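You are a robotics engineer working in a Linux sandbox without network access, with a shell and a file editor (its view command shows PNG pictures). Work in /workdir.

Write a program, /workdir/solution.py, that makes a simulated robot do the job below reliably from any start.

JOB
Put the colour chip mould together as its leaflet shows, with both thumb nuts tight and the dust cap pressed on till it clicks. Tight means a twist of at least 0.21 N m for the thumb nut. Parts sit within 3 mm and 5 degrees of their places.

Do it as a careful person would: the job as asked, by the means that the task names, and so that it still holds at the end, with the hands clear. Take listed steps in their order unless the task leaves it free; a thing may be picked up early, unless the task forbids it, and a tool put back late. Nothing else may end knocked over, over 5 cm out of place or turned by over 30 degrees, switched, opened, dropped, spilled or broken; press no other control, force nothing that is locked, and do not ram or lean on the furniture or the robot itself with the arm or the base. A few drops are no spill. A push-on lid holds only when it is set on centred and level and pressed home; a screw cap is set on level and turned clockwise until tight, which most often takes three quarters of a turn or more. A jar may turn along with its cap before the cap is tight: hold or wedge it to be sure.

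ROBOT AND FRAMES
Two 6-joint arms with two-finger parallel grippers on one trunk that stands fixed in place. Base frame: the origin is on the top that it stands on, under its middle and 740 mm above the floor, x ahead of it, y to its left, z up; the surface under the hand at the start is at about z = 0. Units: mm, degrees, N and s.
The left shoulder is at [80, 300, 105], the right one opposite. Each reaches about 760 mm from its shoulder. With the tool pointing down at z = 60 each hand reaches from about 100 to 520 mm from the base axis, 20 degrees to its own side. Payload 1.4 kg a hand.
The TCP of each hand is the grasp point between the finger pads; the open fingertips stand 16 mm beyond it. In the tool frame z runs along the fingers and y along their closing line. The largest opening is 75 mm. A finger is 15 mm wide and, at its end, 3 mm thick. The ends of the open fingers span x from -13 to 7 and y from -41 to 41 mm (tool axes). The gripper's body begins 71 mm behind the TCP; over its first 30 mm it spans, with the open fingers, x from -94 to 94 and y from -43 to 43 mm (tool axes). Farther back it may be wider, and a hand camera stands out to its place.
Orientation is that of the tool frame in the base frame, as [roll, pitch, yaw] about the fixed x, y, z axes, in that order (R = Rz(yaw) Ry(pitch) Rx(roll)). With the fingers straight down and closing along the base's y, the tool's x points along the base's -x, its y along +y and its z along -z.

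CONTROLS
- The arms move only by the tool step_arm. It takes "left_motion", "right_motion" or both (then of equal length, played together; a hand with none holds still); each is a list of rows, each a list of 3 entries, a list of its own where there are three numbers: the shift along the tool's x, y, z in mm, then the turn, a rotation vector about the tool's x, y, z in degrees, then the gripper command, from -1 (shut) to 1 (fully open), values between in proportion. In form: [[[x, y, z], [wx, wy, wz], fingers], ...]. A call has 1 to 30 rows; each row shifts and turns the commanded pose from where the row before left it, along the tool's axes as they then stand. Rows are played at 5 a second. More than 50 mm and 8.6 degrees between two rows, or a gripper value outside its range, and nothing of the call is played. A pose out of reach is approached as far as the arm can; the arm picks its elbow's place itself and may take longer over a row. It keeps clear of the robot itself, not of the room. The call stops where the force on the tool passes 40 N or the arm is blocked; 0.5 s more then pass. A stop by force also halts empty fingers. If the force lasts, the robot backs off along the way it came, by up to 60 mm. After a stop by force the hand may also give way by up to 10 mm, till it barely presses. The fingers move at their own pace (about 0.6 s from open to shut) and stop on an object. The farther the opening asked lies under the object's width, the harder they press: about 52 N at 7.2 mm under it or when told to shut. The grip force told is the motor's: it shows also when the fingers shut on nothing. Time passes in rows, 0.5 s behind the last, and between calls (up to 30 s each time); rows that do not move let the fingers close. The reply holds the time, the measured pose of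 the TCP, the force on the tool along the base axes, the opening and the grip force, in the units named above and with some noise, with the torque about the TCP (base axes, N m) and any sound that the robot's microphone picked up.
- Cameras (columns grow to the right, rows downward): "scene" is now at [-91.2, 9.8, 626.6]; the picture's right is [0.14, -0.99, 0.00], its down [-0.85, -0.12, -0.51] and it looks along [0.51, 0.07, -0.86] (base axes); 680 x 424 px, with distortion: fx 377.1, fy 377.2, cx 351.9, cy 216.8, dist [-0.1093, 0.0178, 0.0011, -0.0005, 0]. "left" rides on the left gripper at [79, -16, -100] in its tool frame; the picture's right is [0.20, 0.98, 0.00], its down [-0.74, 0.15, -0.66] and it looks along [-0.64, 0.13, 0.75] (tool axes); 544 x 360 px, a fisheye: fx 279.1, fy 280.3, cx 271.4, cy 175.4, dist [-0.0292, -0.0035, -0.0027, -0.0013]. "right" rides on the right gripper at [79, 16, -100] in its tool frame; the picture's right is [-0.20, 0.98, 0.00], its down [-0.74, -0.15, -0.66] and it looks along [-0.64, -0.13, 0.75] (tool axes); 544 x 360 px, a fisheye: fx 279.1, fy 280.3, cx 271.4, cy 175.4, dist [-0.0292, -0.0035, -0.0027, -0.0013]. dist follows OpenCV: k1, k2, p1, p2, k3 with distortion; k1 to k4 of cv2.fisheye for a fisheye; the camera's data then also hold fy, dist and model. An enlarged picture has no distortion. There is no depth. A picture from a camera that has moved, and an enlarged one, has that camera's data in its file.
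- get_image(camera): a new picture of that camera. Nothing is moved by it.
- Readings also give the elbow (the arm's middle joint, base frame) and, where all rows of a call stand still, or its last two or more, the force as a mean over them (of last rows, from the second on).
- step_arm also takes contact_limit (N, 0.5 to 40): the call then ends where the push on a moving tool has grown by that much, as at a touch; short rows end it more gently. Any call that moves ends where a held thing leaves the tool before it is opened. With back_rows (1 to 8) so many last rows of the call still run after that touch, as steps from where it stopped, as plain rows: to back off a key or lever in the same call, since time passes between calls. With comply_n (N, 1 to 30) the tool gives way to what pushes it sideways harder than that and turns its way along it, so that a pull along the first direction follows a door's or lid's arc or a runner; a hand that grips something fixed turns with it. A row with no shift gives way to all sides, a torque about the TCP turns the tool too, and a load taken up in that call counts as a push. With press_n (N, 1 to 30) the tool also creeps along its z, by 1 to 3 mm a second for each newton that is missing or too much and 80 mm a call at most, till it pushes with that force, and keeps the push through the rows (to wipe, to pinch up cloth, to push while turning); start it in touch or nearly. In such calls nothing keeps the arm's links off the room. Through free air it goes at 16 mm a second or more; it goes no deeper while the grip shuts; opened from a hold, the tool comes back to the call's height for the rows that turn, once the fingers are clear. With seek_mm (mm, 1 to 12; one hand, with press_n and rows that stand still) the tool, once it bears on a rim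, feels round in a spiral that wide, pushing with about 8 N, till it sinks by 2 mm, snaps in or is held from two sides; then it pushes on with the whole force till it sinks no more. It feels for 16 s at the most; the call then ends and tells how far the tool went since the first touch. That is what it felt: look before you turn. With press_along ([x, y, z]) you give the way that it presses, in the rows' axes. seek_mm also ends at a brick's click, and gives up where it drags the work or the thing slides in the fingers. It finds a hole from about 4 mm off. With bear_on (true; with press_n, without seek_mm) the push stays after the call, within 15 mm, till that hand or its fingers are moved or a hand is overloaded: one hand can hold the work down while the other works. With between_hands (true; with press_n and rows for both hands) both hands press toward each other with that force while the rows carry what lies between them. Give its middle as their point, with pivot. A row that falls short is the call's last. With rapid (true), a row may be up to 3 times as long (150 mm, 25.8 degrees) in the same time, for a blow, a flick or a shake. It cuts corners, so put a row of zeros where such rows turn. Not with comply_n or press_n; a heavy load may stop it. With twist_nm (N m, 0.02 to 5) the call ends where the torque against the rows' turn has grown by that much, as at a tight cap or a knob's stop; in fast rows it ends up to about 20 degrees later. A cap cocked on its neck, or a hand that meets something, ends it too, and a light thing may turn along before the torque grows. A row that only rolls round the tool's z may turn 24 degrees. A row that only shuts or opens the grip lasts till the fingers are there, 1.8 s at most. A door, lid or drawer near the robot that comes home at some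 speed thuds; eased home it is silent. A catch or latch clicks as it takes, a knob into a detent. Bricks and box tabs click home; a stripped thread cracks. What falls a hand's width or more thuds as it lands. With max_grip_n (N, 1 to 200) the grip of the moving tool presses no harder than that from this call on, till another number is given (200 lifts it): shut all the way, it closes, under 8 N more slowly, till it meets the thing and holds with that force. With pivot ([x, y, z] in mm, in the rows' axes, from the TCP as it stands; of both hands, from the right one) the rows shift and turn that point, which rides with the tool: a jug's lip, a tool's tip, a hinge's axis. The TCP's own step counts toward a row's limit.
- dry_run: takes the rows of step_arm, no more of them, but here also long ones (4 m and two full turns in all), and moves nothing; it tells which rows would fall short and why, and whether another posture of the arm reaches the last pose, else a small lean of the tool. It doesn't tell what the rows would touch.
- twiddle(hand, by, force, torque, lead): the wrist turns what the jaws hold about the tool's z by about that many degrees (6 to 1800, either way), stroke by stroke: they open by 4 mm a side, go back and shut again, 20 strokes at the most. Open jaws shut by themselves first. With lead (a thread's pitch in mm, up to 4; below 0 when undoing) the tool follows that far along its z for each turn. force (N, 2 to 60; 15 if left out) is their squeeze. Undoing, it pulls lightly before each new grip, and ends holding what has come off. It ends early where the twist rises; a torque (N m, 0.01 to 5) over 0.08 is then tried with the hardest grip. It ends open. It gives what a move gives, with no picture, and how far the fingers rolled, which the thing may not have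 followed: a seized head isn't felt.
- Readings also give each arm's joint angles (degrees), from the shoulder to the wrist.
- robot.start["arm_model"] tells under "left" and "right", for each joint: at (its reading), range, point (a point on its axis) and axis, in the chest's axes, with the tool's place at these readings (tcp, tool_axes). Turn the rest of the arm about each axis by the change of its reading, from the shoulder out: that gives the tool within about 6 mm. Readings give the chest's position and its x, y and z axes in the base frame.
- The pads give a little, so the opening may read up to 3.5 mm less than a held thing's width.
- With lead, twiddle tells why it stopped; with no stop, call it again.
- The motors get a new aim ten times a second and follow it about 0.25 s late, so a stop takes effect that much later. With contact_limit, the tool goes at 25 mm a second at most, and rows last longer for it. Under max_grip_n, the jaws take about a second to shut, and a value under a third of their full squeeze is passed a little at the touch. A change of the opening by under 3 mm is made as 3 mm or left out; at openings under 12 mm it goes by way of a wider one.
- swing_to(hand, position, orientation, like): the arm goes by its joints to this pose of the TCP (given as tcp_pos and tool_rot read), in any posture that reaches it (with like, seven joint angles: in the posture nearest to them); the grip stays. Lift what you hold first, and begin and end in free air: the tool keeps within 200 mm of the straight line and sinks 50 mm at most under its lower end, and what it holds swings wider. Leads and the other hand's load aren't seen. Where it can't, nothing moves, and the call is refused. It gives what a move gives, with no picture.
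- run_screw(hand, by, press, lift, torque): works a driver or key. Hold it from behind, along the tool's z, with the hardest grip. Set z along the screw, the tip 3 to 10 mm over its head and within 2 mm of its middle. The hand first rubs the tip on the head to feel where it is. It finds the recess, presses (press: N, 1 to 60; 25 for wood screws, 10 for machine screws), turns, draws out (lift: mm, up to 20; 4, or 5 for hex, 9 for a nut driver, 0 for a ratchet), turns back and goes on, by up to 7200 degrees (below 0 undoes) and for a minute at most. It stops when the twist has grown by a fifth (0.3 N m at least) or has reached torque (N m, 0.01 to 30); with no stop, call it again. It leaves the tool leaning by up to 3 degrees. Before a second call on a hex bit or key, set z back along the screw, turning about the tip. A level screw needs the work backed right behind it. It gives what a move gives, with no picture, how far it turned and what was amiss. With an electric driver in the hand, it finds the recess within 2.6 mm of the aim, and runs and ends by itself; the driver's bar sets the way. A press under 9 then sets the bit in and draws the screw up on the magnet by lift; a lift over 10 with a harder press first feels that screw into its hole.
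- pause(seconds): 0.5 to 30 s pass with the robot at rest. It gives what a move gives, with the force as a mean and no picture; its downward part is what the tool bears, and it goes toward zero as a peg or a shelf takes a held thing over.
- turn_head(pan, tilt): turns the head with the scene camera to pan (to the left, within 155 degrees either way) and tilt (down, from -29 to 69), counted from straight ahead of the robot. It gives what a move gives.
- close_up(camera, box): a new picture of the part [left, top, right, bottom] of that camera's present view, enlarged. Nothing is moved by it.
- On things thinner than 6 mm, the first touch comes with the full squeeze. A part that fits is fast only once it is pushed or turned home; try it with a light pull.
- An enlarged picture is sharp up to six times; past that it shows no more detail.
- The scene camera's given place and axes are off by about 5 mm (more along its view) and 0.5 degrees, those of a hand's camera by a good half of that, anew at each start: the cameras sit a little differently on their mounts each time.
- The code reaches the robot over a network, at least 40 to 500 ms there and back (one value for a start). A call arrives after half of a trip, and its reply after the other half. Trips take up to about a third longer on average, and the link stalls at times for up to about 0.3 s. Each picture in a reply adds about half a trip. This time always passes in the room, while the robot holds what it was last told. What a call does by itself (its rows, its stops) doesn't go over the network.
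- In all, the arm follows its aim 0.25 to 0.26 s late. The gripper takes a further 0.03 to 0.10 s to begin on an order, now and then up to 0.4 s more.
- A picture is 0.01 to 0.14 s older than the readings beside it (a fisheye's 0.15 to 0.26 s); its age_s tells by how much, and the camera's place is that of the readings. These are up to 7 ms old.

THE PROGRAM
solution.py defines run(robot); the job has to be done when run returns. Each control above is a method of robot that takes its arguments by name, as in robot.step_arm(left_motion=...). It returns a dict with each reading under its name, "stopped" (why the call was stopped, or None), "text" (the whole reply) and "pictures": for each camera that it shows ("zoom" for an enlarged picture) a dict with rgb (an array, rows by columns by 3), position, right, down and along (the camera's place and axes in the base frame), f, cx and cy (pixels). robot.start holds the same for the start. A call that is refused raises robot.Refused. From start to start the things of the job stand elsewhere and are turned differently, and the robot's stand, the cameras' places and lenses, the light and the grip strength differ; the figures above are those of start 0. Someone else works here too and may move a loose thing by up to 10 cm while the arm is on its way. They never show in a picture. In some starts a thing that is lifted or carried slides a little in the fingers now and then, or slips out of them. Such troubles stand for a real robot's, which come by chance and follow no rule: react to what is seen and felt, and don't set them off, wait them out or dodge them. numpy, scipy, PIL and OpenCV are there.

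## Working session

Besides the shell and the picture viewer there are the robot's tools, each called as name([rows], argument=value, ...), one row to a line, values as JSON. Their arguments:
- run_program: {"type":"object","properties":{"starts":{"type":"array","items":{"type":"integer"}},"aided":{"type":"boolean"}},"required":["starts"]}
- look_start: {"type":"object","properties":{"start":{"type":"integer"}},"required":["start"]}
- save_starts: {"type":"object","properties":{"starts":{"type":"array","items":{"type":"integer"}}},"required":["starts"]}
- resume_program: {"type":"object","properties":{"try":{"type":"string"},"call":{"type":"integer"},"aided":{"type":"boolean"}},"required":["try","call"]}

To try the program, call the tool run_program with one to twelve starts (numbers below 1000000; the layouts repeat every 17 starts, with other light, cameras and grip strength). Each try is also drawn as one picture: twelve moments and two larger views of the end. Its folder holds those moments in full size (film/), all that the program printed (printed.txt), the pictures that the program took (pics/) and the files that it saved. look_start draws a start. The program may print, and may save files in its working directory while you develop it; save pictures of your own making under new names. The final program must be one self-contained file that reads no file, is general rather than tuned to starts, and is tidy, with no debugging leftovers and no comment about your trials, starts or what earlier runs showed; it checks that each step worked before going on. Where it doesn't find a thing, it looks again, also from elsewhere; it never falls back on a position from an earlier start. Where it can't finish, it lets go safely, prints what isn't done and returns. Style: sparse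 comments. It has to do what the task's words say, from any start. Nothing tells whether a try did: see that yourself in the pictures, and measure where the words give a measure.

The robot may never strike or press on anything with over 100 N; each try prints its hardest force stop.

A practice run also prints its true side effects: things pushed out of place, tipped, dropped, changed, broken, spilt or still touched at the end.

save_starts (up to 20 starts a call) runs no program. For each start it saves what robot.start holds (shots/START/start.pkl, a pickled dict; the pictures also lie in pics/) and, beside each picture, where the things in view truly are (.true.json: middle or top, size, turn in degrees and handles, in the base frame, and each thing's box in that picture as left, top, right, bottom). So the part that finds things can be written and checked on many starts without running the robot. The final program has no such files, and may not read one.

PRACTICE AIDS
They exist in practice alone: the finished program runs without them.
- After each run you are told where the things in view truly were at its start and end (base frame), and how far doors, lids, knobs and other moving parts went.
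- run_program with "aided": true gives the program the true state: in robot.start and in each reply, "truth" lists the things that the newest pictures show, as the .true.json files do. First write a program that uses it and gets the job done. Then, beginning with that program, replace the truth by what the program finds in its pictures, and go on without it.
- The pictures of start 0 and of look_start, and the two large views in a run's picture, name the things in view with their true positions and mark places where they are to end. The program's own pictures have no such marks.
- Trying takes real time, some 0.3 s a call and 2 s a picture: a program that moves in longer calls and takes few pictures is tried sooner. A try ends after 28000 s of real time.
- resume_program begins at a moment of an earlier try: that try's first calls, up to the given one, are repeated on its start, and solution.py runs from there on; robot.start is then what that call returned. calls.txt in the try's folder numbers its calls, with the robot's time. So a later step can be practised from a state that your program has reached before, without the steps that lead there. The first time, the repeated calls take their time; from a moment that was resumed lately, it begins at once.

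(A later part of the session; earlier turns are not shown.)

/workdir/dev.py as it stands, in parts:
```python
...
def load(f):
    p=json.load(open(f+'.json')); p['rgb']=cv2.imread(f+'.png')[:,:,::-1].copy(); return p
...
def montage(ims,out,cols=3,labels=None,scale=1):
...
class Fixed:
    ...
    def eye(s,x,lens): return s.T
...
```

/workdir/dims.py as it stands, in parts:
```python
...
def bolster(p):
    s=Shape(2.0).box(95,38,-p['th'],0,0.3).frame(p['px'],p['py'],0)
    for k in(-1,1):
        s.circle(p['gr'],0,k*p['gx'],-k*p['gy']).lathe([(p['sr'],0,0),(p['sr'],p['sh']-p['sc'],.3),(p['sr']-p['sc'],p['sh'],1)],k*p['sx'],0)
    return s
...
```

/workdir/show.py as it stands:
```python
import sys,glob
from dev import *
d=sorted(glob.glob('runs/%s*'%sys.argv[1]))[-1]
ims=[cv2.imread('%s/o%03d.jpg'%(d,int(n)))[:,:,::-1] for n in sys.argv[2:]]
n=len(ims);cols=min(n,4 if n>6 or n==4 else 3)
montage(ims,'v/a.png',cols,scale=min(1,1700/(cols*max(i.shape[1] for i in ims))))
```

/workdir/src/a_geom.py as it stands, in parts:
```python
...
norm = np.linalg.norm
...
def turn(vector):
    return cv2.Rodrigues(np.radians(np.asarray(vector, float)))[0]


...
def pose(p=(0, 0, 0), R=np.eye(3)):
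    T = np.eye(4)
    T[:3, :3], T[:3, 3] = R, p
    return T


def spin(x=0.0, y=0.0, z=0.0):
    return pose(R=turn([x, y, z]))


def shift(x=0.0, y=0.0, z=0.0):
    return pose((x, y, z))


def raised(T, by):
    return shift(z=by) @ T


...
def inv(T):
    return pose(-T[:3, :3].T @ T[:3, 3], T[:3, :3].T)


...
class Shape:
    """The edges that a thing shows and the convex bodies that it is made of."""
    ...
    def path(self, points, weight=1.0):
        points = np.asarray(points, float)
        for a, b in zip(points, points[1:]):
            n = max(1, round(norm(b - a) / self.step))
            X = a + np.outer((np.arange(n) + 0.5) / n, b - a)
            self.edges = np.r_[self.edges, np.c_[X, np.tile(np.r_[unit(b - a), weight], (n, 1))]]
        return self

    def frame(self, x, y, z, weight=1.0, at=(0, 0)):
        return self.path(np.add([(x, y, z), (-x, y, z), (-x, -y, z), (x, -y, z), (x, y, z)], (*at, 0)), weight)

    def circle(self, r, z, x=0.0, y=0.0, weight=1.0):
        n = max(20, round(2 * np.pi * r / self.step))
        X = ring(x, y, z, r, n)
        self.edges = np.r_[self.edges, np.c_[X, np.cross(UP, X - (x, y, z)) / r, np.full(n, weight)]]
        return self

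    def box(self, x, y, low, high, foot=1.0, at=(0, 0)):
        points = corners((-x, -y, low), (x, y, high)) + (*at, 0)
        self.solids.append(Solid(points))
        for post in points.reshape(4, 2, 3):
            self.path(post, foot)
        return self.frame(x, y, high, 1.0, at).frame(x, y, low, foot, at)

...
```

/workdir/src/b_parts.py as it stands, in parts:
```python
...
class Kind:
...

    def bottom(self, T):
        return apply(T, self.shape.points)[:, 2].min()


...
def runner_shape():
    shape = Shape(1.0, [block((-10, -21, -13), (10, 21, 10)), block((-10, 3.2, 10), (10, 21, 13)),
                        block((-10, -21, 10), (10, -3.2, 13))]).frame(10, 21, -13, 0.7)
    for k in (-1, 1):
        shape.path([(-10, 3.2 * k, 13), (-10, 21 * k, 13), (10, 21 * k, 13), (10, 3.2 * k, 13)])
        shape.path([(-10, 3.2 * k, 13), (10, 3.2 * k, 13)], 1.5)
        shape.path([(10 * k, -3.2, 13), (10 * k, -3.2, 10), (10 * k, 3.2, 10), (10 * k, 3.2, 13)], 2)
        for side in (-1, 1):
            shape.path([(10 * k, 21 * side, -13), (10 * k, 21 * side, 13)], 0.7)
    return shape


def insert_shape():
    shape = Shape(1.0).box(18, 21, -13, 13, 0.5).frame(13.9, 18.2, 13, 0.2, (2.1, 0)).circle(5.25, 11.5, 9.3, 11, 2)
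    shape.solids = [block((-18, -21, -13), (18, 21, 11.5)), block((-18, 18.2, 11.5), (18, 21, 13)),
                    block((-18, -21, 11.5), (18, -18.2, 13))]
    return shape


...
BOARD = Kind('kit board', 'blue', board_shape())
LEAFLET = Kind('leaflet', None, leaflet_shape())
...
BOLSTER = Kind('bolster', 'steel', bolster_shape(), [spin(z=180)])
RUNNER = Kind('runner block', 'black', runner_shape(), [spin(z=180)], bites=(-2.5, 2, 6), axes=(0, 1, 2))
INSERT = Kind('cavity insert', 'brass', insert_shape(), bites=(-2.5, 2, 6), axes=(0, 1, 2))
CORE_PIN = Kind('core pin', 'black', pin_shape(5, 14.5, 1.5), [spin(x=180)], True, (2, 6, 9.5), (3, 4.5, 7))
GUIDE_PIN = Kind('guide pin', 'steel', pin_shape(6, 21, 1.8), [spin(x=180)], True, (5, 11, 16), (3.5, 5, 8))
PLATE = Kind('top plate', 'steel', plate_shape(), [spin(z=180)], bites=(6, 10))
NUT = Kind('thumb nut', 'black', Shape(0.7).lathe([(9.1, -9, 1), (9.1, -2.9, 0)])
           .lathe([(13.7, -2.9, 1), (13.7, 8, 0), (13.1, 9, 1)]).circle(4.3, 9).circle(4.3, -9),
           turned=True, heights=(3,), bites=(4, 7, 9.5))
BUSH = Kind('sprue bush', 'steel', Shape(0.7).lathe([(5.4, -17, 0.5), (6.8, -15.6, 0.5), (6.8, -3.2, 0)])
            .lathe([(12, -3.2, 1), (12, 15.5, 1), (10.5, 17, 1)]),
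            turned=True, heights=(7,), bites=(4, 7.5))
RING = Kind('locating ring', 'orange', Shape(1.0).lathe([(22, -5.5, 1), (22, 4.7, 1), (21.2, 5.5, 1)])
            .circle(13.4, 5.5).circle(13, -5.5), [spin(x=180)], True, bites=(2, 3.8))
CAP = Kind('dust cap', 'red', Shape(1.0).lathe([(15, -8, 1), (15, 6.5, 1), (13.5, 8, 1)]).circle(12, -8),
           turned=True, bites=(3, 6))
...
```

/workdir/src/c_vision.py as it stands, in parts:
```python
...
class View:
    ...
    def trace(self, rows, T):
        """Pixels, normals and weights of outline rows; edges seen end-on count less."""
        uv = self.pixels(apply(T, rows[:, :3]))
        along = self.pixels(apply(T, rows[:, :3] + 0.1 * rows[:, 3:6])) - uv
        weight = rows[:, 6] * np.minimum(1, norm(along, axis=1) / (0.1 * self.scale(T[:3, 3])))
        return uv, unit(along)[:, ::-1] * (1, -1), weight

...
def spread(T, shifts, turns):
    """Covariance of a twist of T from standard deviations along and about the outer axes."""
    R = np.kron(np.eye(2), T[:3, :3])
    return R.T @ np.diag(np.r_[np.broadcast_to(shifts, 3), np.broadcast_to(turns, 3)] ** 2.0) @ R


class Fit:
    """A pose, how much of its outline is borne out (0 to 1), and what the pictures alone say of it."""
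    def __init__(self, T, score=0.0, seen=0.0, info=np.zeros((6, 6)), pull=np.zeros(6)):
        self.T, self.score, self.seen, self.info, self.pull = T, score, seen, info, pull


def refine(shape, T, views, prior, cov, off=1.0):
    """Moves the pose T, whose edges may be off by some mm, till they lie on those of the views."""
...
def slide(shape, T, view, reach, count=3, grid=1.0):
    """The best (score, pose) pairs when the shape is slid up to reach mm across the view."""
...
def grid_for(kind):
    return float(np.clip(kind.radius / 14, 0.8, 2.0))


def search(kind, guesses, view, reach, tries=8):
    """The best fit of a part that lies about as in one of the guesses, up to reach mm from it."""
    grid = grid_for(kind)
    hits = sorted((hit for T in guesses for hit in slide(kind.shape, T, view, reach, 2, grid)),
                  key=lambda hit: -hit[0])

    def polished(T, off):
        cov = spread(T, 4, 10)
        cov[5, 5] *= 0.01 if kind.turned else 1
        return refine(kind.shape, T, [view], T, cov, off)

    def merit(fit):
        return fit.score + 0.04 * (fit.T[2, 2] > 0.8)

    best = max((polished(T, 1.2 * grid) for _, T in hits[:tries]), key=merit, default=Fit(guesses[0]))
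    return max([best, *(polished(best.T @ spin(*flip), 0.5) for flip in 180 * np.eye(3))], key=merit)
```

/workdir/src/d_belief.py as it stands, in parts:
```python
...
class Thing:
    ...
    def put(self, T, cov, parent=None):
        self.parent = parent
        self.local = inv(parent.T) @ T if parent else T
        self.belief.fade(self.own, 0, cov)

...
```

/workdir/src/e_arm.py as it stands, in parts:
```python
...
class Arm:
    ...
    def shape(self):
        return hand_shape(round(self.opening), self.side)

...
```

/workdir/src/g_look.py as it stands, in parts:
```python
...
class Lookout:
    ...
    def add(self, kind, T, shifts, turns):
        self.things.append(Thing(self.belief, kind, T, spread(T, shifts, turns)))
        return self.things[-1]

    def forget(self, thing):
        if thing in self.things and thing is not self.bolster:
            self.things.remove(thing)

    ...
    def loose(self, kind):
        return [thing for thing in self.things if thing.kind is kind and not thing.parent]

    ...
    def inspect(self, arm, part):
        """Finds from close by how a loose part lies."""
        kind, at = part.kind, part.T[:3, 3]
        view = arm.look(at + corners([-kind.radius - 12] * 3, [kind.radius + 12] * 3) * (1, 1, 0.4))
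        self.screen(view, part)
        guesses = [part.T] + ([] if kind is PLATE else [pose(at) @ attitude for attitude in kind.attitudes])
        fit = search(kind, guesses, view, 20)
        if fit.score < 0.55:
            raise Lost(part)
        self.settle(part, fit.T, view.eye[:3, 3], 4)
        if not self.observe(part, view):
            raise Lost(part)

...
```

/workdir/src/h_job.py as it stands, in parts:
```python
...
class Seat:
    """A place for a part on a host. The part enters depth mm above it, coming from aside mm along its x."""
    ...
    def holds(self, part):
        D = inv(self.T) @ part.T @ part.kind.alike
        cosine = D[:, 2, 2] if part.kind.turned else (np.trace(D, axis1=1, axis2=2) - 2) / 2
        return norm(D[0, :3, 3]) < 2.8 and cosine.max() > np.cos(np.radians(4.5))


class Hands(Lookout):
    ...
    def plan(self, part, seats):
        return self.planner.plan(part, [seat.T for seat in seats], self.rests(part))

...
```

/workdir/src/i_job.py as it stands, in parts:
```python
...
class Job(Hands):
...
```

```bash
cd /workdir && grep -v "  go \|  grip" runs/012_start5/log.txt | sed -n '20,150p' | cut -c1-170
```

```text
   54 plan runner block right cost 21.5 from [88.  58.1 31.5] z [  0.   0. -10.] to [244.   15.6  49.5] z [ -0.  -0. -10.] seat 0 [32, 32]
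   62   o17 search runner block 0.89 [92.1 56.6 12.3] axis [-0.2  0.2 10. ]
   63   o18 runner block score 0.86 seen 263 sur 2 d [ 0.7 -0.2 -1.4] [-0.8 -0.1 -0.1] at [92.4 56.6 11.6]
   63 plan runner block right cost 21.1 from [91.  57.7 31.5] z [  0.   -0.1 -10. ] to [244.   15.5  49.5] z [ -0.   0. -10.] seat 0 [32, 32]
   68   o19 runner block score 0.79 seen 261 sur 7 d [-0.2  0.   0.3] [ 0.6 -0.   0.1] at [91.9 57.5 13.3]
   74   o20 runner block score 0.89 seen 165 sur 1 d [-0.4 -0.  -0.7] [ 0.4 -1.2 -0. ] at [92.2 57.  56. ]
   74   held [-0.7 -0.  17.7] axis [  1.4  -0.5 -57.3]
   78   o21 runner block score 0.86 seen 165 sur 2 d [-0.5  0.1  1.2] [-0.2  0.3 -0.1] at [247.7  17.3 100.6]
   78   held [-0.3 -0.  16.6] axis [  1.1  -0.4 -57.3]
   79   o22 bolster score 0.92 seen 978 sur 2 d [ 1.1 -1.3 -0.1] [-0.1 -0.2 -0. ] at [246.   14.2  29.9]
   84   o23 runner block score 0.82 seen 165 sur 1 d [ 0.3 -0.  -0.8] [0.1 0.7 0.1] at [246.7  15.   49.1]
   84   held [-0.5 -0.  17.3] axis [  0.3  -0.5 -57.3]
   84   o24 bolster score 0.91 seen 452 sur 4 d [-0.4  1.3 -0.1] [ 0.1 -0.2  0.1] at [244.7  16.5  29.9]
   88   height 15.6 off [-0.4  0.1] F [0.3, 0.4, -0.9]
   89   height 8.5 off [-0.3 -0.2] F [-0.8, -0.3, -2.0]
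   91   height -0.9 off [-0.1 -0.4] F [1.0, 0.3, -0.8]
   95   o25 bolster score 0.93 seen 791 sur 1 d [-0.1  0.1  0.1] [ 0.1 -0.1  0.1] at [244.5  15.7  30.1]
   96   o26 runner block score 0.89 seen 211 sur 2 d [ 0.1 -0.7 -1.1] [-0.5  0.5 -0.2] at [244.6  14.8  29.9]
   97   TRUTH [('mould bolster', [245.0, 15.0, 42.0], -90.0, 0), ('runner block', [245.0, 14.0, 31.0], -90.0, 0)]
   97 INSTALLED runner block [ 0.7 -0.1 -0.9 -0.4 -0.5 -0.2] clock 124.2 call 71
   97 plan cavity insert left cost 21.1 from [324.2 259.5  39.5] z [  0.   0. -10.] to [244.7 -12.   49.5] z [ -0.   0. -10.] seat 0 [54, 54]
   97 plan cavity insert left cost 21.5 from [330.2 187.7  39.5] z [  0.   0. -10.] to [244.7 -12.   49.5] z [ -0.   0. -10.] seat 0 [54, 54]
   98 plan cavity insert left cost 21.1 from [324.2 259.5  39.5] z [  0.   0. -10.] to [244.7 -12.   49.5] z [ -0.   0. -10.] seat 0 [54, 54]
  110   o27 search cavity insert 0.89 [325.9 262.7  20.7] axis [-0.1 -0.  10. ]
  110   o28 cavity insert score 0.88 seen 250 sur 1 d [ 0.1  0.1 -0.2] [ 0.2 -0.5  0. ] at [325.8 262.7  20.8]
  111 plan cavity insert left cost 20.5 from [324.4 261.9  39.4] z [  0.1   0.  -10. ] to [244.7 -12.   49.5] z [ -0.   0. -10.] seat 0 [54, 54]
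  115   o29 cavity insert score 0.86 seen 246 sur 1 d [ 0.2  0.9 -0.2] [ 0.  -0.2  0. ] at [325.6 263.3  20.8]
  122   o30 cavity insert score 0.85 seen 223 sur 2 d [-0.5  0.2 -0.1] [0.4 0.1 0.1] at [324.6 263.6  63.2]
  122   held [-1.1  0.3 19.1] axis [  0.2  -0.3 -57.3]
  131   o31 cavity insert score 0.81 seen 224 sur 1 d [ 0.1 -0.3 -0.4] [ 0.7 -0.1  0.1] at [244.9 -17.7  96.1]
  131   held [-1.3  0.4 19.4] axis [ -0.5  -0.5 -57.3]
  131   o32 bolster score 0.95 seen 317 sur 1 d [-0.   1.5 -0.1] [ 0.2  0.  -0.2] at [244.5  17.1  29.9]
  136   o33 cavity insert score 0.76 seen 226 sur 1 d [ 0.1 -0.   0.1] [-0.1 -0.1  0.1] at [244.1 -15.6  62.6]
  136   held [-1.3  0.4 19.3] axis [ -0.4  -0.6 -57.3]
  137   o34 bolster score 0.92 seen 272 sur 4 d [ 0.8 -0.3  0.4] [-0.2  0.2  0.2] at [245.5  15.7  30.4]
  144   height 14.0 off [-0.7  0.3] F [0.7, 0.0, -3.2]
  145   height 8.7 off [-0.8  1.2] F [0.4, -0.6, -2.5]
  148   height 0.8 off [-1.2  1.2] F [1.3, -0.9, -2.9]
  153   o35 bolster score 0.93 seen 469 sur 1 d [-0.2 -0.6 -0.1] [-0.1  0.   0. ] at [244.8  15.4  29.9]
  153   o36 cavity insert score 0.90 seen 207 sur 3 d [-0.4  1.  -0.3] [-1.   1.1 -0.1] at [244.6 -11.6  30.7]
  154   TRUTH [('mould bolster', [245.0, 15.0, 42.0], -90.0, 0), ('cavity insert', [245.0, -12.0, 31.0], -90.0, 0), ('cavity insert', [331.0, 187.0, 21.0], -41.0, 0)]
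  154 INSTALLED cavity insert [-0.7 -0.3 -0.7 -1.1 -0.9 -0.1] clock 181.2 call 106
  155 plan cavity insert left cost 37.8 from [330.2 187.7  31. ] z [  0.   0. -10.] to [300. 256.  31.] z [  0.   0. -10.] seat None [54, 54]
  155 plan cavity insert left cost 37.8 from [330.2 187.7  31. ] z [  0.   0. -10.] to [300. 256.  31.] z [  0.   0. -10.] seat None [54, 54]
  161   o37 search cavity insert 0.93 [331.8 188.6  20.8] axis [  0.1   0.  -10. ]
  161   o38 cavity insert score 0.93 seen 87 sur 1 d [ 0.1 -0.1 -0.2] [ 0.1 -0.3 -0.1] at [331.7 188.6  20.8]
  162 plan cavity insert left cost 70.7 from [325.5 193.7  27.3] z [ 5.4 -4.6 -7.1] to [300.  261.4  33.8] z [-0.  -7.1 -7.1] seat None [54, 54]
  170   o39 search cavity insert 0.79 [329.7 187.3  20.1] axis [ -0.2   0.1 -10. ]
  171   o40 cavity insert score 0.89 seen 82 sur 2 d [ 1.5 -1.  -0.3] [-0.7  0.5  0. ] at [329.7 187.3  20.7]
  172 plan cavity insert left cost 71.1 from [323.9 193.1  27.4] z [ 5.3 -4.7 -7.1] to [300.  261.4  33.8] z [-0.  -7.1 -7.1] seat None [54, 54]
  177   o41 cavity insert score 0.79 seen 77 sur 4 d [ 0.3  0.4 -0.4] [0.2 0.4 0.2] at [330.1 188.4  20.6]
  185   o42 cavity insert score 0.90 seen 101 sur 2 d [ 0.8 -0.2  0. ] [0.4 0.3 0.4] at [328.1 189.6  62.9]
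  185   held [-2.   0.3 10.3] axis [40.7  0.1 40.3]
  206   o43 cavity insert score 0.94 seen 101 sur 1 d [0.  0.2 0.3] [ 0.2 -0.3 -0. ] at [306.4 258.8  57.7]
  206   held [-1.9  0.2 10. ] axis [40.6  0.1 40.5]
  331 plan cavity insert left cost 63.0 from [300.9 254.9  36.9] z [  0.    0.4 -10. ] to [239.1 194.5  36. ] z [  0.   0. -10.] seat None [54, 54]
  332 plan cavity insert left cost 63.0 from [300.9 254.9  36.9] z [  0.    0.4 -10. ] to [239.1 194.5  36. ] z [  0.   0. -10.] seat None [54, 54]
  340   o44 search cavity insert 0.89 [301.  260.7  25.6] axis [ 0.1 10.   0.3]
  340   o45 cavity insert score 0.88 seen 107 sur 1 d [-0.   0.1 -0.7] [-0.4  0.   0.1] at [301.  260.6  25.3]
  341 plan cavity insert left cost 46.4 from [301.5 267.1  33.7] z [-0.1 -7.1 -7. ] to [300.  262.8  27.4] z [-0.  -7.1 -7.1] seat None [54, 54]
  348   o46 search cavity insert 0.88 [300.9 259.2  25.7] axis [ -0.1 -10.   -0.1]
  349   o47 cavity insert score 0.88 seen 102 sur 1 d [ 0.  -0.1 -0.3] [0.6 0.3 0. ] at [300.9 259.1  25.7]
  349 plan cavity insert left cost 48.5 from [301.  252.6  33.8] z [ 0.1  7.1 -7. ] to [300.  262.8  27.4] z [-0.  -7.1 -7.1] seat None [54, 54]
  362   o48 search cavity insert 0.92 [302.9 257.   27.3] axis [ 0.2 10.   0.4]
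  363   o49 cavity insert score 0.88 seen 122 sur 2 d [-0.1 -0.8  1.5] [ 0.2  0.4 -0. ] at [302.9 256.4  27.5]
  363 plan cavity insert left cost 45.9 from [303.3 262.6  33.9] z [-0.1 -7.1 -7.1] to [326.1 171.7  27.4] z [ 3.5 -6.1 -7.1] seat None [54, 54]
  375   o50 search cavity insert 0.85 [301.9 258.2  26.6] axis [ -0.1 -10.    0.5]
  376   o51 cavity insert score 0.85 seen 102 sur 1 d [-0.6  0.7 -0.5] [ 0.3  0.4 -0.3] at [301.2 258.9  25.5]
  376 plan cavity insert left cost 47.1 from [301.7 252.4  33.7] z [ 0.1  7.1 -7.1] to [326.1 171.7  27.4] z [ 3.5 -6.1 -7.1] seat None [54, 54]
  376 TROUBLE the cavity insert is not where it was call 160
  385 plan cavity insert left cost 38.0 from [302.  256.1  36. ] z [  0.   0. -10.] to [300. 256.  31.] z [  0.   0. -10.] seat None [54, 54]
  385 plan cavity insert left cost 38.0 from [302.  256.1  36. ] z [  0.   0. -10.] to [300. 256.  31.] z [  0.   0. -10.] seat None [54, 54]
  391   o52 search cavity insert 0.30 [324.3 234.2  38.8] axis [ 0.4  0.6 10. ]
  391 TROUBLE the cavity insert is not where it was call 168
  397 plan cavity insert left cost 38.3 from [350.1 196.   36. ] z [  0.   0. -10.] to [299.1 254.5  31. ] z [  0.   0. -10.] seat None [48, 48]
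  398 plan cavity insert left cost 38.3 from [350.1 196.   36. ] z [  0.   0. -10.] to [299.1 254.5  31. ] z [  0.   0. -10.] seat None [48, 48]
  405   o53 search cavity insert 0.88 [349.2 194.5  25.7] axis [-2.  -9.8  0.3]
  405   o54 cavity insert score 0.87 seen 121 sur 4 d [-0.2  0.3  0.1] [-0.9  0.3 -0.4] at [349.  195.   26.1]
  406 plan cavity insert right cost 52.6 from [347.  185.1  35.3] z [ 1.4  6.8 -7.2] to [ 210.  -264.2   31.6] z [ 0.   7.1 -7.1] seat None [54, 54]
  422   o55 search cavity insert 0.95 [345.8 197.8  26.3] axis [ 2.   9.8 -0. ]
  422   o56 cavity insert score 0.95 seen 116 sur 2 d [-0.2 -0.6  0.3] [-0.1  0.7 -0.1] at [345.8 197.8  26.3]
  423 plan cavity insert left cost 49.0 from [349.  208.2  35.2] z [-1.5 -6.9 -7.1] to [300.  264.2  31.6] z [-0.  -7.1 -7.1] seat None [54, 54]
  439   o57 search cavity insert 0.94 [347.1 194.   26.5] axis [-2.2 -9.8  0.1]
  439   o58 cavity insert score 0.94 seen 119 sur 6 d [0.1 1.1 0.5] [-0.6  1.   0.1] at [347.1 194.   26.5]
  440 plan cavity insert left cost 63.4 from [348.  195.3  36.1] z [ -0.1  -0.1 -10. ] to [300. 254.  36.] z [ -0.   0. -10.] seat None [54, 54]
  447   o59 search cavity insert 0.97 [349.1 195.2  26.3] axis [-2.1 -9.8  0.1]
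  447   o60 cavity insert score 0.97 seen 106 sur 4 d [0.  0.2 0.3] [-0.6  0.6  0. ] at [349.1 195.2  26.3]
  448 plan cavity insert right cost 53.0 from [347.2 185.   35.4] z [ 1.4  6.9 -7.1] to [ 210.  -264.2   31.6] z [ 0.   7.1 -7.1] seat None [54, 54]
  448 TROUBLE the cavity insert is not where it was call 198
  457 plan cavity insert left cost 38.3 from [350.1 196.   36. ] z [  0.   0. -10.] to [299.1 254.5  31. ] z [  0.   0. -10.] seat None [48, 48]
  458 plan cavity insert left cost 38.3 from [350.1 196.   36. ] z [  0.   0. -10.] to [299.1 254.5  31. ] z [  0.   0. -10.] seat None [48, 48]
  465   o61 search cavity insert 0.89 [349.4 194.6  26. ] axis [-2.  -9.8  0.2]
  465   o62 cavity insert score 0.87 seen 122 sur 2 d [-0.2  0.4  0.3] [-0.7  0.  -0.3] at [349.2 195.   26.3]
  466 plan cavity insert right cost 52.6 from [346.9 185.   35.3] z [ 1.4  6.9 -7.1] to [ 210.  -264.2   31.6] z [ 0.   7.1 -7.1] seat None [54, 54]
  482   o63 search cavity insert 0.96 [346.6 197.3  26.2] axis [ 2.   9.8 -0. ]
  482   o64 cavity insert score 0.96 seen 107 sur 1 d [-0.1 -0.3  0.2] [-0.1  0.5 -0. ] at [346.6 197.4  26.2]
  483 plan cavity insert left cost 48.7 from [349.4 207.8  35.2] z [-1.5 -6.9 -7.1] to [330.  174.2  31.6] z [-0.  -7.1 -7.1] seat None [54, 54]
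  499   o65 search cavity insert 0.94 [347.5 194.4  26.6] axis [-2.2 -9.8  0.1]
  499   o66 cavity insert score 0.94 seen 122 sur 3 d [0.1 1.1 0.5] [-0.3  0.7  0.1] at [347.5 194.4  26.5]
  500 plan cavity insert left cost 62.0 from [348.2 195.5  36.1] z [ -0.1  -0.  -10. ] to [300. 254.  36.] z [  0.   0. -10.] seat None [54, 54]
  508   o67 search cavity insert 0.96 [349.1 195.3  26.3] axis [-2.1 -9.8  0.1]
  508   o68 cavity insert score 0.96 seen 106 sur 2 d [0.  0.2 0.4] [-0.4  0.5  0. ] at [349.1 195.4  26.4]
  509 plan cavity insert right cost 53.7 from [347.1 185.1  35.3] z [ 1.4  6.9 -7.1] to [ 210.  -264.2   31.6] z [ 0.   7.1 -7.1] seat None [54, 54]
  509 TROUBLE the cavity insert is not where it was call 229
  517 plan cavity insert left cost 38.4 from [350.1 196.   36. ] z [  0.   0. -10.] to [299.1 254.5  31. ] z [  0.   0. -10.] seat None [48, 48]
  518 plan cavity insert left cost 38.4 from [350.1 196.   36. ] z [  0.   0. -10.] to [299.1 254.5  31. ] z [  0.   0. -10.] seat None [48, 48]
  525   o69 search cavity insert 0.89 [349.5 194.7  26.1] axis [-2.  -9.8  0.2]
  525   o70 cavity insert score 0.85 seen 134 sur 2 d [-0.3  0.6  0.6] [-0.4  0.3 -0.6] at [349.3 195.2  26.6]
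  526 plan cavity insert right cost 53.4 from [347.1 184.9  35.3] z [ 1.4  6.9 -7.1] to [ 210.  -264.2   31.6] z [ 0.   7.1 -7.1] seat None [54, 54]
  541   o71 search cavity insert 0.95 [347.3 197.1  26.3] axis [ 2.   9.8 -0. ]
  542   o72 cavity insert score 0.96 seen 112 sur 1 d [-0.2 -0.6  0.3] [-0.   0.4 -0. ] at [347.3 197.1  26.3]
  542 plan cavity insert left cost 49.1 from [349.8 207.5  35.2] z [-1.5 -6.9 -7.1] to [300.  264.2  31.6] z [-0.  -7.1 -7.1] seat None [54, 54]
  558   o73 search cavity insert 0.94 [347.5 194.3  26. ] axis [-2.2 -9.8  0.1]
  558   o74 cavity insert score 0.94 seen 107 sur 2 d [0.  0.1 0. ] [-0.3  0.6  0.1] at [347.5 194.3  26. ]
  559 plan cavity insert left cost 62.0 from [348.2 195.4  36.1] z [ -0.1  -0.  -10. ] to [300. 254.  36.] z [  0.   0. -10.] seat None [54, 54]
  565   o75 search cavity insert 0.95 [349.2 195.1  26.5] axis [-2.1 -9.8  0.1]
  566   o76 cavity insert score 0.95 seen 111 sur 2 d [0.  0.3 0.5] [-0.5  0.3  0. ] at [349.2 195.1  26.5]
  567 plan cavity insert right cost 53.2 from [347.  184.9  35.4] z [ 1.4  6.9 -7.1] to [ 210.  -264.2   31.6] z [ 0.   7.1 -7.1] seat None [54, 54]
  567 TROUBLE the cavity insert is not where it was call 260
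  575 plan cavity insert left cost 38.4 from [350.1 196.   36. ] z [  0.   0. -10.] to [299.1 254.5  31. ] z [  0.   0. -10.] seat None [48, 48]
  575 plan cavity insert left cost 38.4 from [350.1 196.   36. ] z [  0.   0. -10.] to [299.1 254.5  31. ] z [  0.   0. -10.] seat None [48, 48]
  582   o77 search cavity insert 0.88 [349.6 194.8  26. ] axis [-2.  -9.8  0.2]
  583   o78 cavity insert score 0.85 seen 131 sur 1 d [-0.3  0.5  0.5] [-0.3  0.2 -0.6] at [349.3 195.3  26.5]
  583 plan cavity insert right cost 53.2 from [347.1 185.   35.3] z [ 1.5  6.9 -7.1] to [ 210.  -264.2   31.6] z [ 0.   7.1 -7.1] seat None [54, 54]
  598   o79 search cavity insert 0.95 [347.2 197.1  26. ] axis [ 2.   9.8 -0. ]
  599   o80 cavity insert score 0.95 seen 107 sur 1 d [ 0.   0.1 -0. ] [-0.   0.4 -0. ] at [347.2 197.1  26. ]
  599 plan cavity insert left cost 48.7 from [349.7 207.5  35.2] z [-1.5 -6.9 -7.1] to [240.  204.2  31.6] z [-0.  -7.1 -7.1] seat None [54, 54]
  615   o81 search cavity insert 0.88 [347.1 194.6  26.2] axis [-2.4 -9.7  0. ]
  615   o82 cavity insert score 0.94 seen 107 sur 1 d [ 0.3 -0.1  0. ] [-0.2  0.5  1.6] at [347.3 194.1  26. ]
  616 plan cavity insert left cost 62.0 from [347.9 195.2  36. ] z [ -0.1  -0.  -10. ] to [300. 254.  36.] z [  0.   0. -10.] seat None [54, 54]
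  623   o83 search cavity insert 0.96 [349.1 195.1  26.2] axis [-2.1 -9.8  0.1]
```

```bash
cd /workdir && python3 show.py 012 37 44 46 48 53 55 && grep -n "STOPPED\|SOUND" runs/012_start5/log.txt | head
```

```text
(no output)
```

View /workdir/v/a.png

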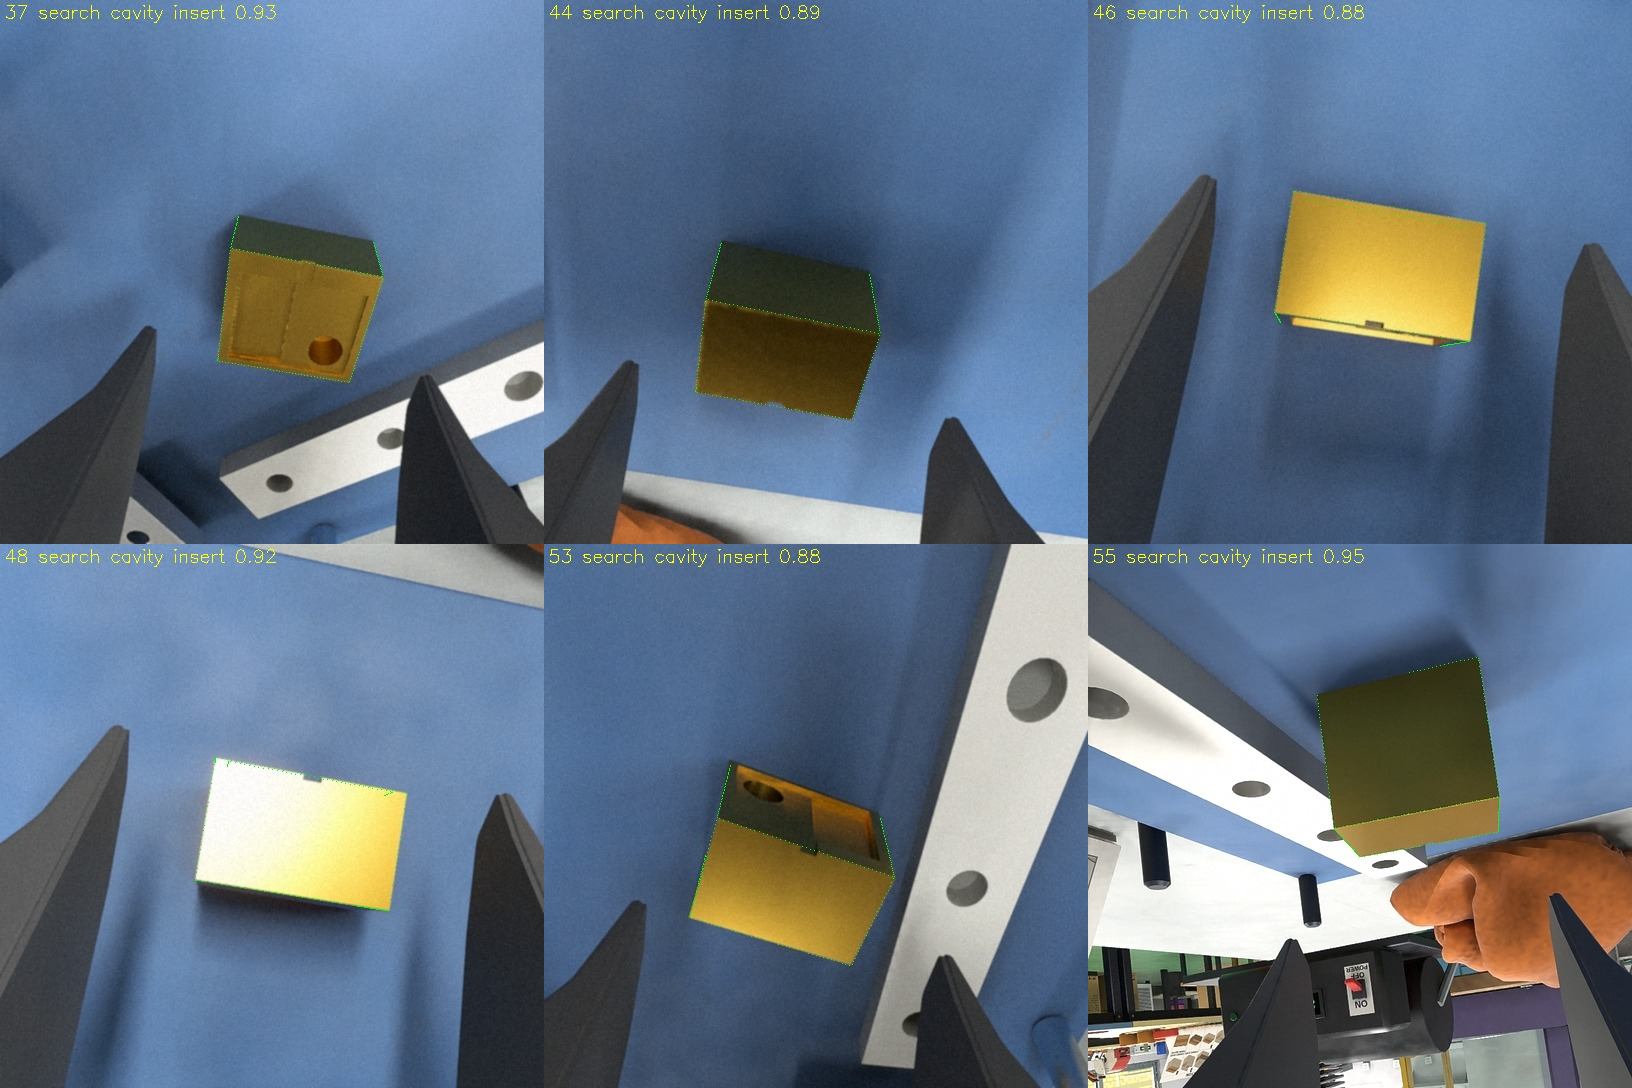

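```bash
cd /workdir && python3 - <<'E'
s=open('src/b_parts.py').read()
s=s.replace('''    shape = Shape(1.0).box(18, 21, -13, 13, 0.5).frame(13.9, 18.2, 13, 0.2, (2.1, 0)).circle(5.25, 11.5, 9.3, 11, 2)
''','''    shape = Shape(1.0).box(18, 21, -13, 13).frame(13.9, 18.2, 13, 0.1, (2.1, 0)).circle(5.25, 11.5, 9.3, 11, 2.5)
    shape.path([(-18, -2, 13), (-18, -2, 12), (-18, 2, 12), (-18, 2, 13)], 3)
''')
s=s.replace(".frame(10, 21, -13, 0.7)",".frame(10, 21, -13)").replace("(10 * k, 21 * side, 13)], 0.7)","(10 * k, 21 * side, 13)])")
open('src/b_parts.py','w').write(s)

s=open('src/c_vision.py').read()
s=s.replace('''        self.T, self.score, self.seen, self.info, self.pull = T, score, seen, info, pull
''','''        self.T, self.score, self.seen, self.info, self.pull = T, score, seen, info, pull
        self.evidence = seen * (score - 0.5)
''')
i=s.index('def search(')
s=s[:i]+'''def search(kind, guesses, view, reach, favourite=None):
    """The best fit of a part that lies about as in one of the guesses, up to reach mm from it."""
    grid = grid_for(kind)
    hits = sorted((hit for T in guesses for hit in slide(kind.shape, T, view, reach, 2, grid)),
                  key=lambda hit: -hit[0])

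    def polished(T, off):
        cov = spread(T, 4, 10)
        cov[5, 5] *= 0.01 if kind.turned else 1
        return refine(kind.shape, T, [view], T, cov, off)

    def merit(fit):
        alike = favourite is not None and kind.turn_between(fit.T, favourite) < 25
        return fit.evidence + 0.1 * kind.radius * ((fit.T[2, 2] > 0.8) + 2 * alike)

    best = max((polished(T, 1.2 * grid) for _, T in hits[:8]), key=merit, default=Fit(guesses[0]))
    return max([best, *(polished(best.T @ spin(*flip), 0.5) for flip in 180 * np.eye(3))], key=merit)
'''
open('src/c_vision.py','w').write(s)

s=open('src/b_parts.py').read()
s=s.replace('''    def bottom(self, T):''','''    def turn_between(self, A, B):
        """The angle between two poses of such a part, apart from turns that leave it alike."""
        D = inv(A) @ B @ self.alike
        cosine = D[:, 2, 2] if self.turned else (np.trace(D, axis1=1, axis2=2) - 2) / 2
        return np.degrees(np.arccos(min(1, cosine.max())))

    def bottom(self, T):''')
open('src/b_parts.py','w').write(s)

s=open('src/h_job.py').read()
s=s.replace('''        D = inv(self.T) @ part.T @ part.kind.alike
        cosine = D[:, 2, 2] if part.kind.turned else (np.trace(D, axis1=1, axis2=2) - 2) / 2
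        return norm(D[0, :3, 3]) < 2.8 and cosine.max() > np.cos(np.radians(4.5))
''','''        return norm((self.T - part.T)[:3, 3]) < 2.8 and part.kind.turn_between(self.T, part.T) < 4.5
''')
open('src/h_job.py','w').write(s)
s=open('src/g_look.py').read()
s=s.replace("fit = search(kind, guesses, view, 20)","fit = search(kind, guesses, view, 20, part.T)")
open('src/g_look.py','w').write(s)
E
cat >> dev.py <<'E'
class FakeRobot:
    def __init__(s,n): s.start=pickle.load(open('/workdir/shots/%d/start.pkl'%n,'rb'))
KINDS={k.name:k for k in(RUNNER,INSERT,CORE_PIN,GUIDE_PIN,PLATE,NUT,BUSH,RING,CAP)}
def survey_log(n):
    return pickle.load(open(glob.glob('/workdir/runs/00[678]_start%d/log.pkl'%n)[0],'rb'))
def truth_of(n):
    D=survey_log(n); out=[]
    for th in [D['start']['truth']]+[e['r'].get('truth',[]) for e in D['log'] if 'r' in e]:
        for t in th:
            if 'centre' in t and not any(o['name']==t['name'] and norm(np.subtract(o['centre'],t['centre']))<4 for o in out): out.append(t)
    return out
def truth_job(n):
    J=Job(FakeRobot(n)); th=truth_of(n)
    by=[t for t in th if t['name']=='top plate'][0]['centre'][1]+20
    J.board=J.add(BOARD,shift(315,by),0,0);J.add(LEAFLET,shift(497,by,2),0,0)
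    for t in th:
        if 'yaw' not in t: continue
        T=pose(t['centre'],turn([0,0,t['yaw']]))
        if t['name']=='mould bolster': J.bolster=J.add(BOLSTER,raised(T,-12),1,1)
        elif t['name'] in KINDS: J.add(KINDS[t['name']],T@spin(y=t['tilt'] if KINDS[t['name']].turned else 0),3,5)
    return J
E
cat > t.py <<'E'
from dev import *
import time,cProfile,pstats
D=survey_log(5); print(D.keys(), [ (e['tag'],list(e.keys())) for e in D['log']][:4])
J=truth_job(5); print([t.kind.name for t in J.things])
p=J.loose(INSERT)[0]; J.forget(J.loose(INSERT)[1])
p.put(shift(301,255,26)@spin(z=90)@spin(y=90)@spin(x=2),np.eye(6))
r=J.loose(RUNNER)[0]; r.put(J.bolster.T@shift(z=1),np.eye(6),J.bolster)
seats=[Seat(J.bolster,spin(z=180)@shift(28.5,0,1),12,3.5)]
pr=cProfile.Profile();pr.enable();m=J.plan(p,seats);pr.disable();print(m.cost)
pstats.Stats(pr).sort_stats('cumtime').print_stats(12)
E
python3 t.py 2>&1 | cut -c1-160 | grep -v "^$"
```

```text
dict_keys(['log', 'start']) [('scene', ['tag', 'pic']), ('tile', ['tag', 'pic']), ('tile', ['tag', 'pic']), ('tile', ['tag', 'pic'])]
['stand', 'kit board', 'leaflet', 'bolster', 'cavity insert', 'guide pin', 'core pin', 'cavity insert', 'guide pin', 'core pin', 'runner block', 'top plate', 's
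46.69900846558937
         441899 function calls (439281 primitive calls) in 1.102 seconds
   Ordered by: cumulative time
   List reduced from 158 to 12 due to restriction <12>
   ncalls  tottime  percall  cumtime  percall filename:lineno(function)
        1    0.000    0.000    1.102    1.102 /workdir/src/h_job.py:74(plan)
        1    0.029    0.029    0.936    0.936 /workdir/src/f_plan.py:52(plan)
       43    0.001    0.000    0.461    0.011 /workdir/src/f_plan.py:41(room_cost)
     3718    0.054    0.000    0.304    0.000 /workdir/src/a_geom.py:197(gap)
       14    0.003    0.000    0.297    0.021 /workdir/src/b_parts.py:140(hand_shape)
        2    0.052    0.026    0.257    0.129 /workdir/src/f_plan.py:27(rough_costs)
       99    0.048    0.000    0.242    0.002 /workdir/src/a_geom.py:100(__init__)
      106    0.002    0.000    0.200    0.002 /workdir/src/f_plan.py:21(clearance)
        6    0.027    0.004    0.194    0.032 /workdir/src/e_arm.py:125(joints)
        6    0.005    0.001    0.166    0.028 /workdir/src/e_arm.py:54(joints)
        1    0.001    0.001    0.166    0.166 /workdir/src/h_job.py:66(rests)
        6    0.096    0.016    0.161    0.027 /workdir/src/e_arm.py:37(angles)
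```

```bash
cd /workdir && awk '$1>=200 && $1<=333' runs/012_start5/log.txt | cut -c1-150; sed -n '125,145p' runs/012_start5/calls.txt; tail -1 runs/012_start5/log.txt | cut -c1-100; ls -la --time-style=full-iso runs/012_start5/o001.jpg runs/012_start5/film.png
```

```text
  206   o43 cavity insert score 0.94 seen 101 sur 1 d [0.  0.2 0.3] [ 0.2 -0.3 -0. ] at [306.4 258.8  57.7]
  206   held [-1.9  0.2 10. ] axis [40.6  0.1 40.5]
  264   go [300.2 260.7  39.4] miss [ 0.6  0.7 -0.2] [ 2.3  0.3 -0.9] lag [ 1.3 -2.6  8.9]
  314   grip left 54 -> 53.8 0.1
  331 plan cavity insert left cost 63.0 from [300.9 254.9  36.9] z [  0.    0.4 -10. ] to [239.1 194.5  36. ] z [  0.   0. -10.] seat None [54, 54]
  332 plan cavity insert left cost 63.0 from [300.9 254.9  36.9] z [  0.    0.4 -10. ] to [239.1 194.5  36. ] z [  0.   0. -10.] seat None [54, 54]
125 212.8 s step_arm
126 212.9 s close_up
127 215.2 s step_arm
128 221.9 s step_arm
129 223.3 s step_arm
130 223.4 s close_up
131 225.2 s step_arm
132 226.2 s step_arm
133 227.2 s step_arm
134 228.2 s step_arm
135 229.8 s step_arm
136 230.8 s step_arm
137 232.1 s step_arm
138 234.3 s step_arm
139 237.1 s step_arm
140 239.9 s step_arm
141 241.2 s step_arm
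142 242.4 s step_arm
143 242.5 s close_up
144 246.4 s step_arm
145 249.4 s step_arm
 1160 plan cavity insert right cost 53.4 from [347.  185.3  35.3] z [ 1.5  6.9 -7.1] to [ 210.  -264
-rw-r--r-- 1 agent agent 1715624 1970-01-01 00:00:00.000000000 +0000 runs/012_start5/film.png
-rw-r--r-- 1 agent agent   67934 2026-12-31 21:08:34.600094346 +0000 runs/012_start5/o001.jpg
```

```bash
cd /workdir
cat > t.py <<'E'
from dev import *
ims=[];lab=[]
for n in (0,3,6,9,12,15):
    D=survey_log(n); ims.append(D['log'][0]['pic']['rgb']); lab.append(n)
print([(e['tag'],e['pic']['rgb'].shape,round(e['pic']['f'])) for e in D['log']])
montage(ims,'v/a.png',3,lab,scale=.85)
for n in range(17):
    th=truth_of(n); by=[t for t in th if t['name']=='top plate'][0]['centre'][1]+20
    print(n,by,[(t['name'][:8],np.round(np.subtract(t['centre'],(0,by,0))).tolist(),t.get('size')) for t in th if t['name'] not in KINDS and 'bolster' not in t['name']])
E
python3 t.py; sed -n 1,60p exp3.py | grep -n "turn_head\|close_up\|tile" 
```

```text
[('scene', (424, 680, 3), 324), ('tile', (423, 680, 3), 880), ('tile', (423, 680, 3), 847), ('tile', (423, 680, 3), 789), ('tile', (423, 680, 3), 1212), ('tile', (423, 680, 3), 1153), ('tile', (423, 680, 3), 1068)]
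0 -35.0 [('orange t', [353.0, 449.0, 32.0], None), ('folded o', [281.0, -443.0, 31.0], [215.0, 244.0, 21.0]), ('folded o', [279.0, -451.0, 10.0], [215.0, 244.0, 21.0]), ('blue kit', [315.0, 0.0, 12.0], [640.0, 300.0, 24.0])]
1 -35.0 [('orange t', [353.0, 449.0, 32.0], None), ('folded o', [281.0, -443.0, 31.0], [215.0, 244.0, 21.0])]
2 115.0 [('folded o', [281.0, -443.0, 31.0], [215.0, 244.0, 21.0]), ('folded o', [279.0, -451.0, 10.0], [215.0, 244.0, 21.0]), ('blue kit', [315.0, 0.0, 12.0], [640.0, 300.0, 24.0])]
3 15.0 [('orange t', [353.0, 449.0, 32.0], None), ('folded o', [281.0, -443.0, 31.0], [215.0, 244.0, 21.0])]
4 15.0 [('orange t', [353.0, 449.0, 32.0], None), ('folded o', [281.0, -443.0, 31.0], [215.0, 244.0, 21.0]), ('folded o', [279.0, -451.0, 10.0], [215.0, 244.0, 21.0]), ('blue kit', [315.0, 0.0, 12.0], [640.0, 300.0, 24.0])]
5 15.0 [('orange t', [353.0, 449.0, 32.0], None), ('folded o', [281.0, -443.0, 31.0], [215.0, 244.0, 21.0])]
6 -185.0 [('orange t', [353.0, 449.0, 32.0], None), ('folded o', [281.0, -443.0, 31.0], [215.0, 244.0, 21.0])]
7 -85.0 [('orange t', [353.0, 449.0, 32.0], None), ('blue kit', [315.0, 0.0, 12.0], [640.0, 300.0, 24.0]), ('mould le', [590.0, -17.0, 133.0], [420.0, 193.0, 265.0])]
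8 15.0 [('orange t', [353.0, 449.0, 32.0], None), ('folded o', [281.0, -443.0, 31.0], [215.0, 244.0, 21.0]), ('folded o', [279.0, -451.0, 10.0], [215.0, 244.0, 21.0]), ('blue kit', [315.0, 0.0, 12.0], [640.0, 300.0, 24.0])]
9 -85.0 [('orange t', [353.0, 449.0, 32.0], None), ('blue kit', [315.0, 0.0, 12.0], [640.0, 300.0, 24.0])]
10 27.0 [('orange t', [353.0, 437.0, 32.0], None), ('folded o', [281.0, -455.0, 31.0], [215.0, 244.0, 21.0]), ('folded o', [279.0, -463.0, 10.0], [215.0, 244.0, 21.0])]
11 15.0 [('orange t', [353.0, 449.0, 32.0], None), ('folded o', [281.0, -443.0, 31.0], [215.0, 244.0, 21.0]), ('folded o', [279.0, -451.0, 10.0], [215.0, 244.0, 21.0]), ('blue kit', [315.0, 0.0, 12.0], [640.0, 300.0, 24.0])]
12 15.0 [('orange t', [353.0, 449.0, 32.0], None), ('folded o', [281.0, -443.0, 31.0], [215.0, 244.0, 21.0])]
13 22.0 [('orange t', [353.0, 442.0, 32.0], None), ('folded o', [281.0, -450.0, 31.0], [215.0, 244.0, 21.0])]
14 15.0 [('orange t', [353.0, 449.0, 32.0], None), ('folded o', [281.0, -443.0, 31.0], [215.0, 244.0, 21.0])]
15 -85.0 [('orange t', [353.0, 449.0, 32.0], None), ('blue kit', [315.0, 0.0, 12.0], [640.0, 300.0, 24.0])]
16 -70.0 [('orange t', [353.0, 434.0, 32.0], None), ('blue kit', [312.0, 1.0, 12.0], [640.0, 300.0, 24.0])]
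25:        z=robot.close_up(camera=h,box=[int(u-w),int(v-w),int(u+w),int(v+w)])
35:    robot.turn_head(pan=float(np.degrees(np.arctan2(by,380))),tilt=60)
41:            z=robot.close_up(camera='scene',box=[int(lo[0]),int(lo[1]),int(hi[0]),int(hi[1])])
42:            log.append(dict(tag='tile',pic=z['pictures']['zoom']))
```

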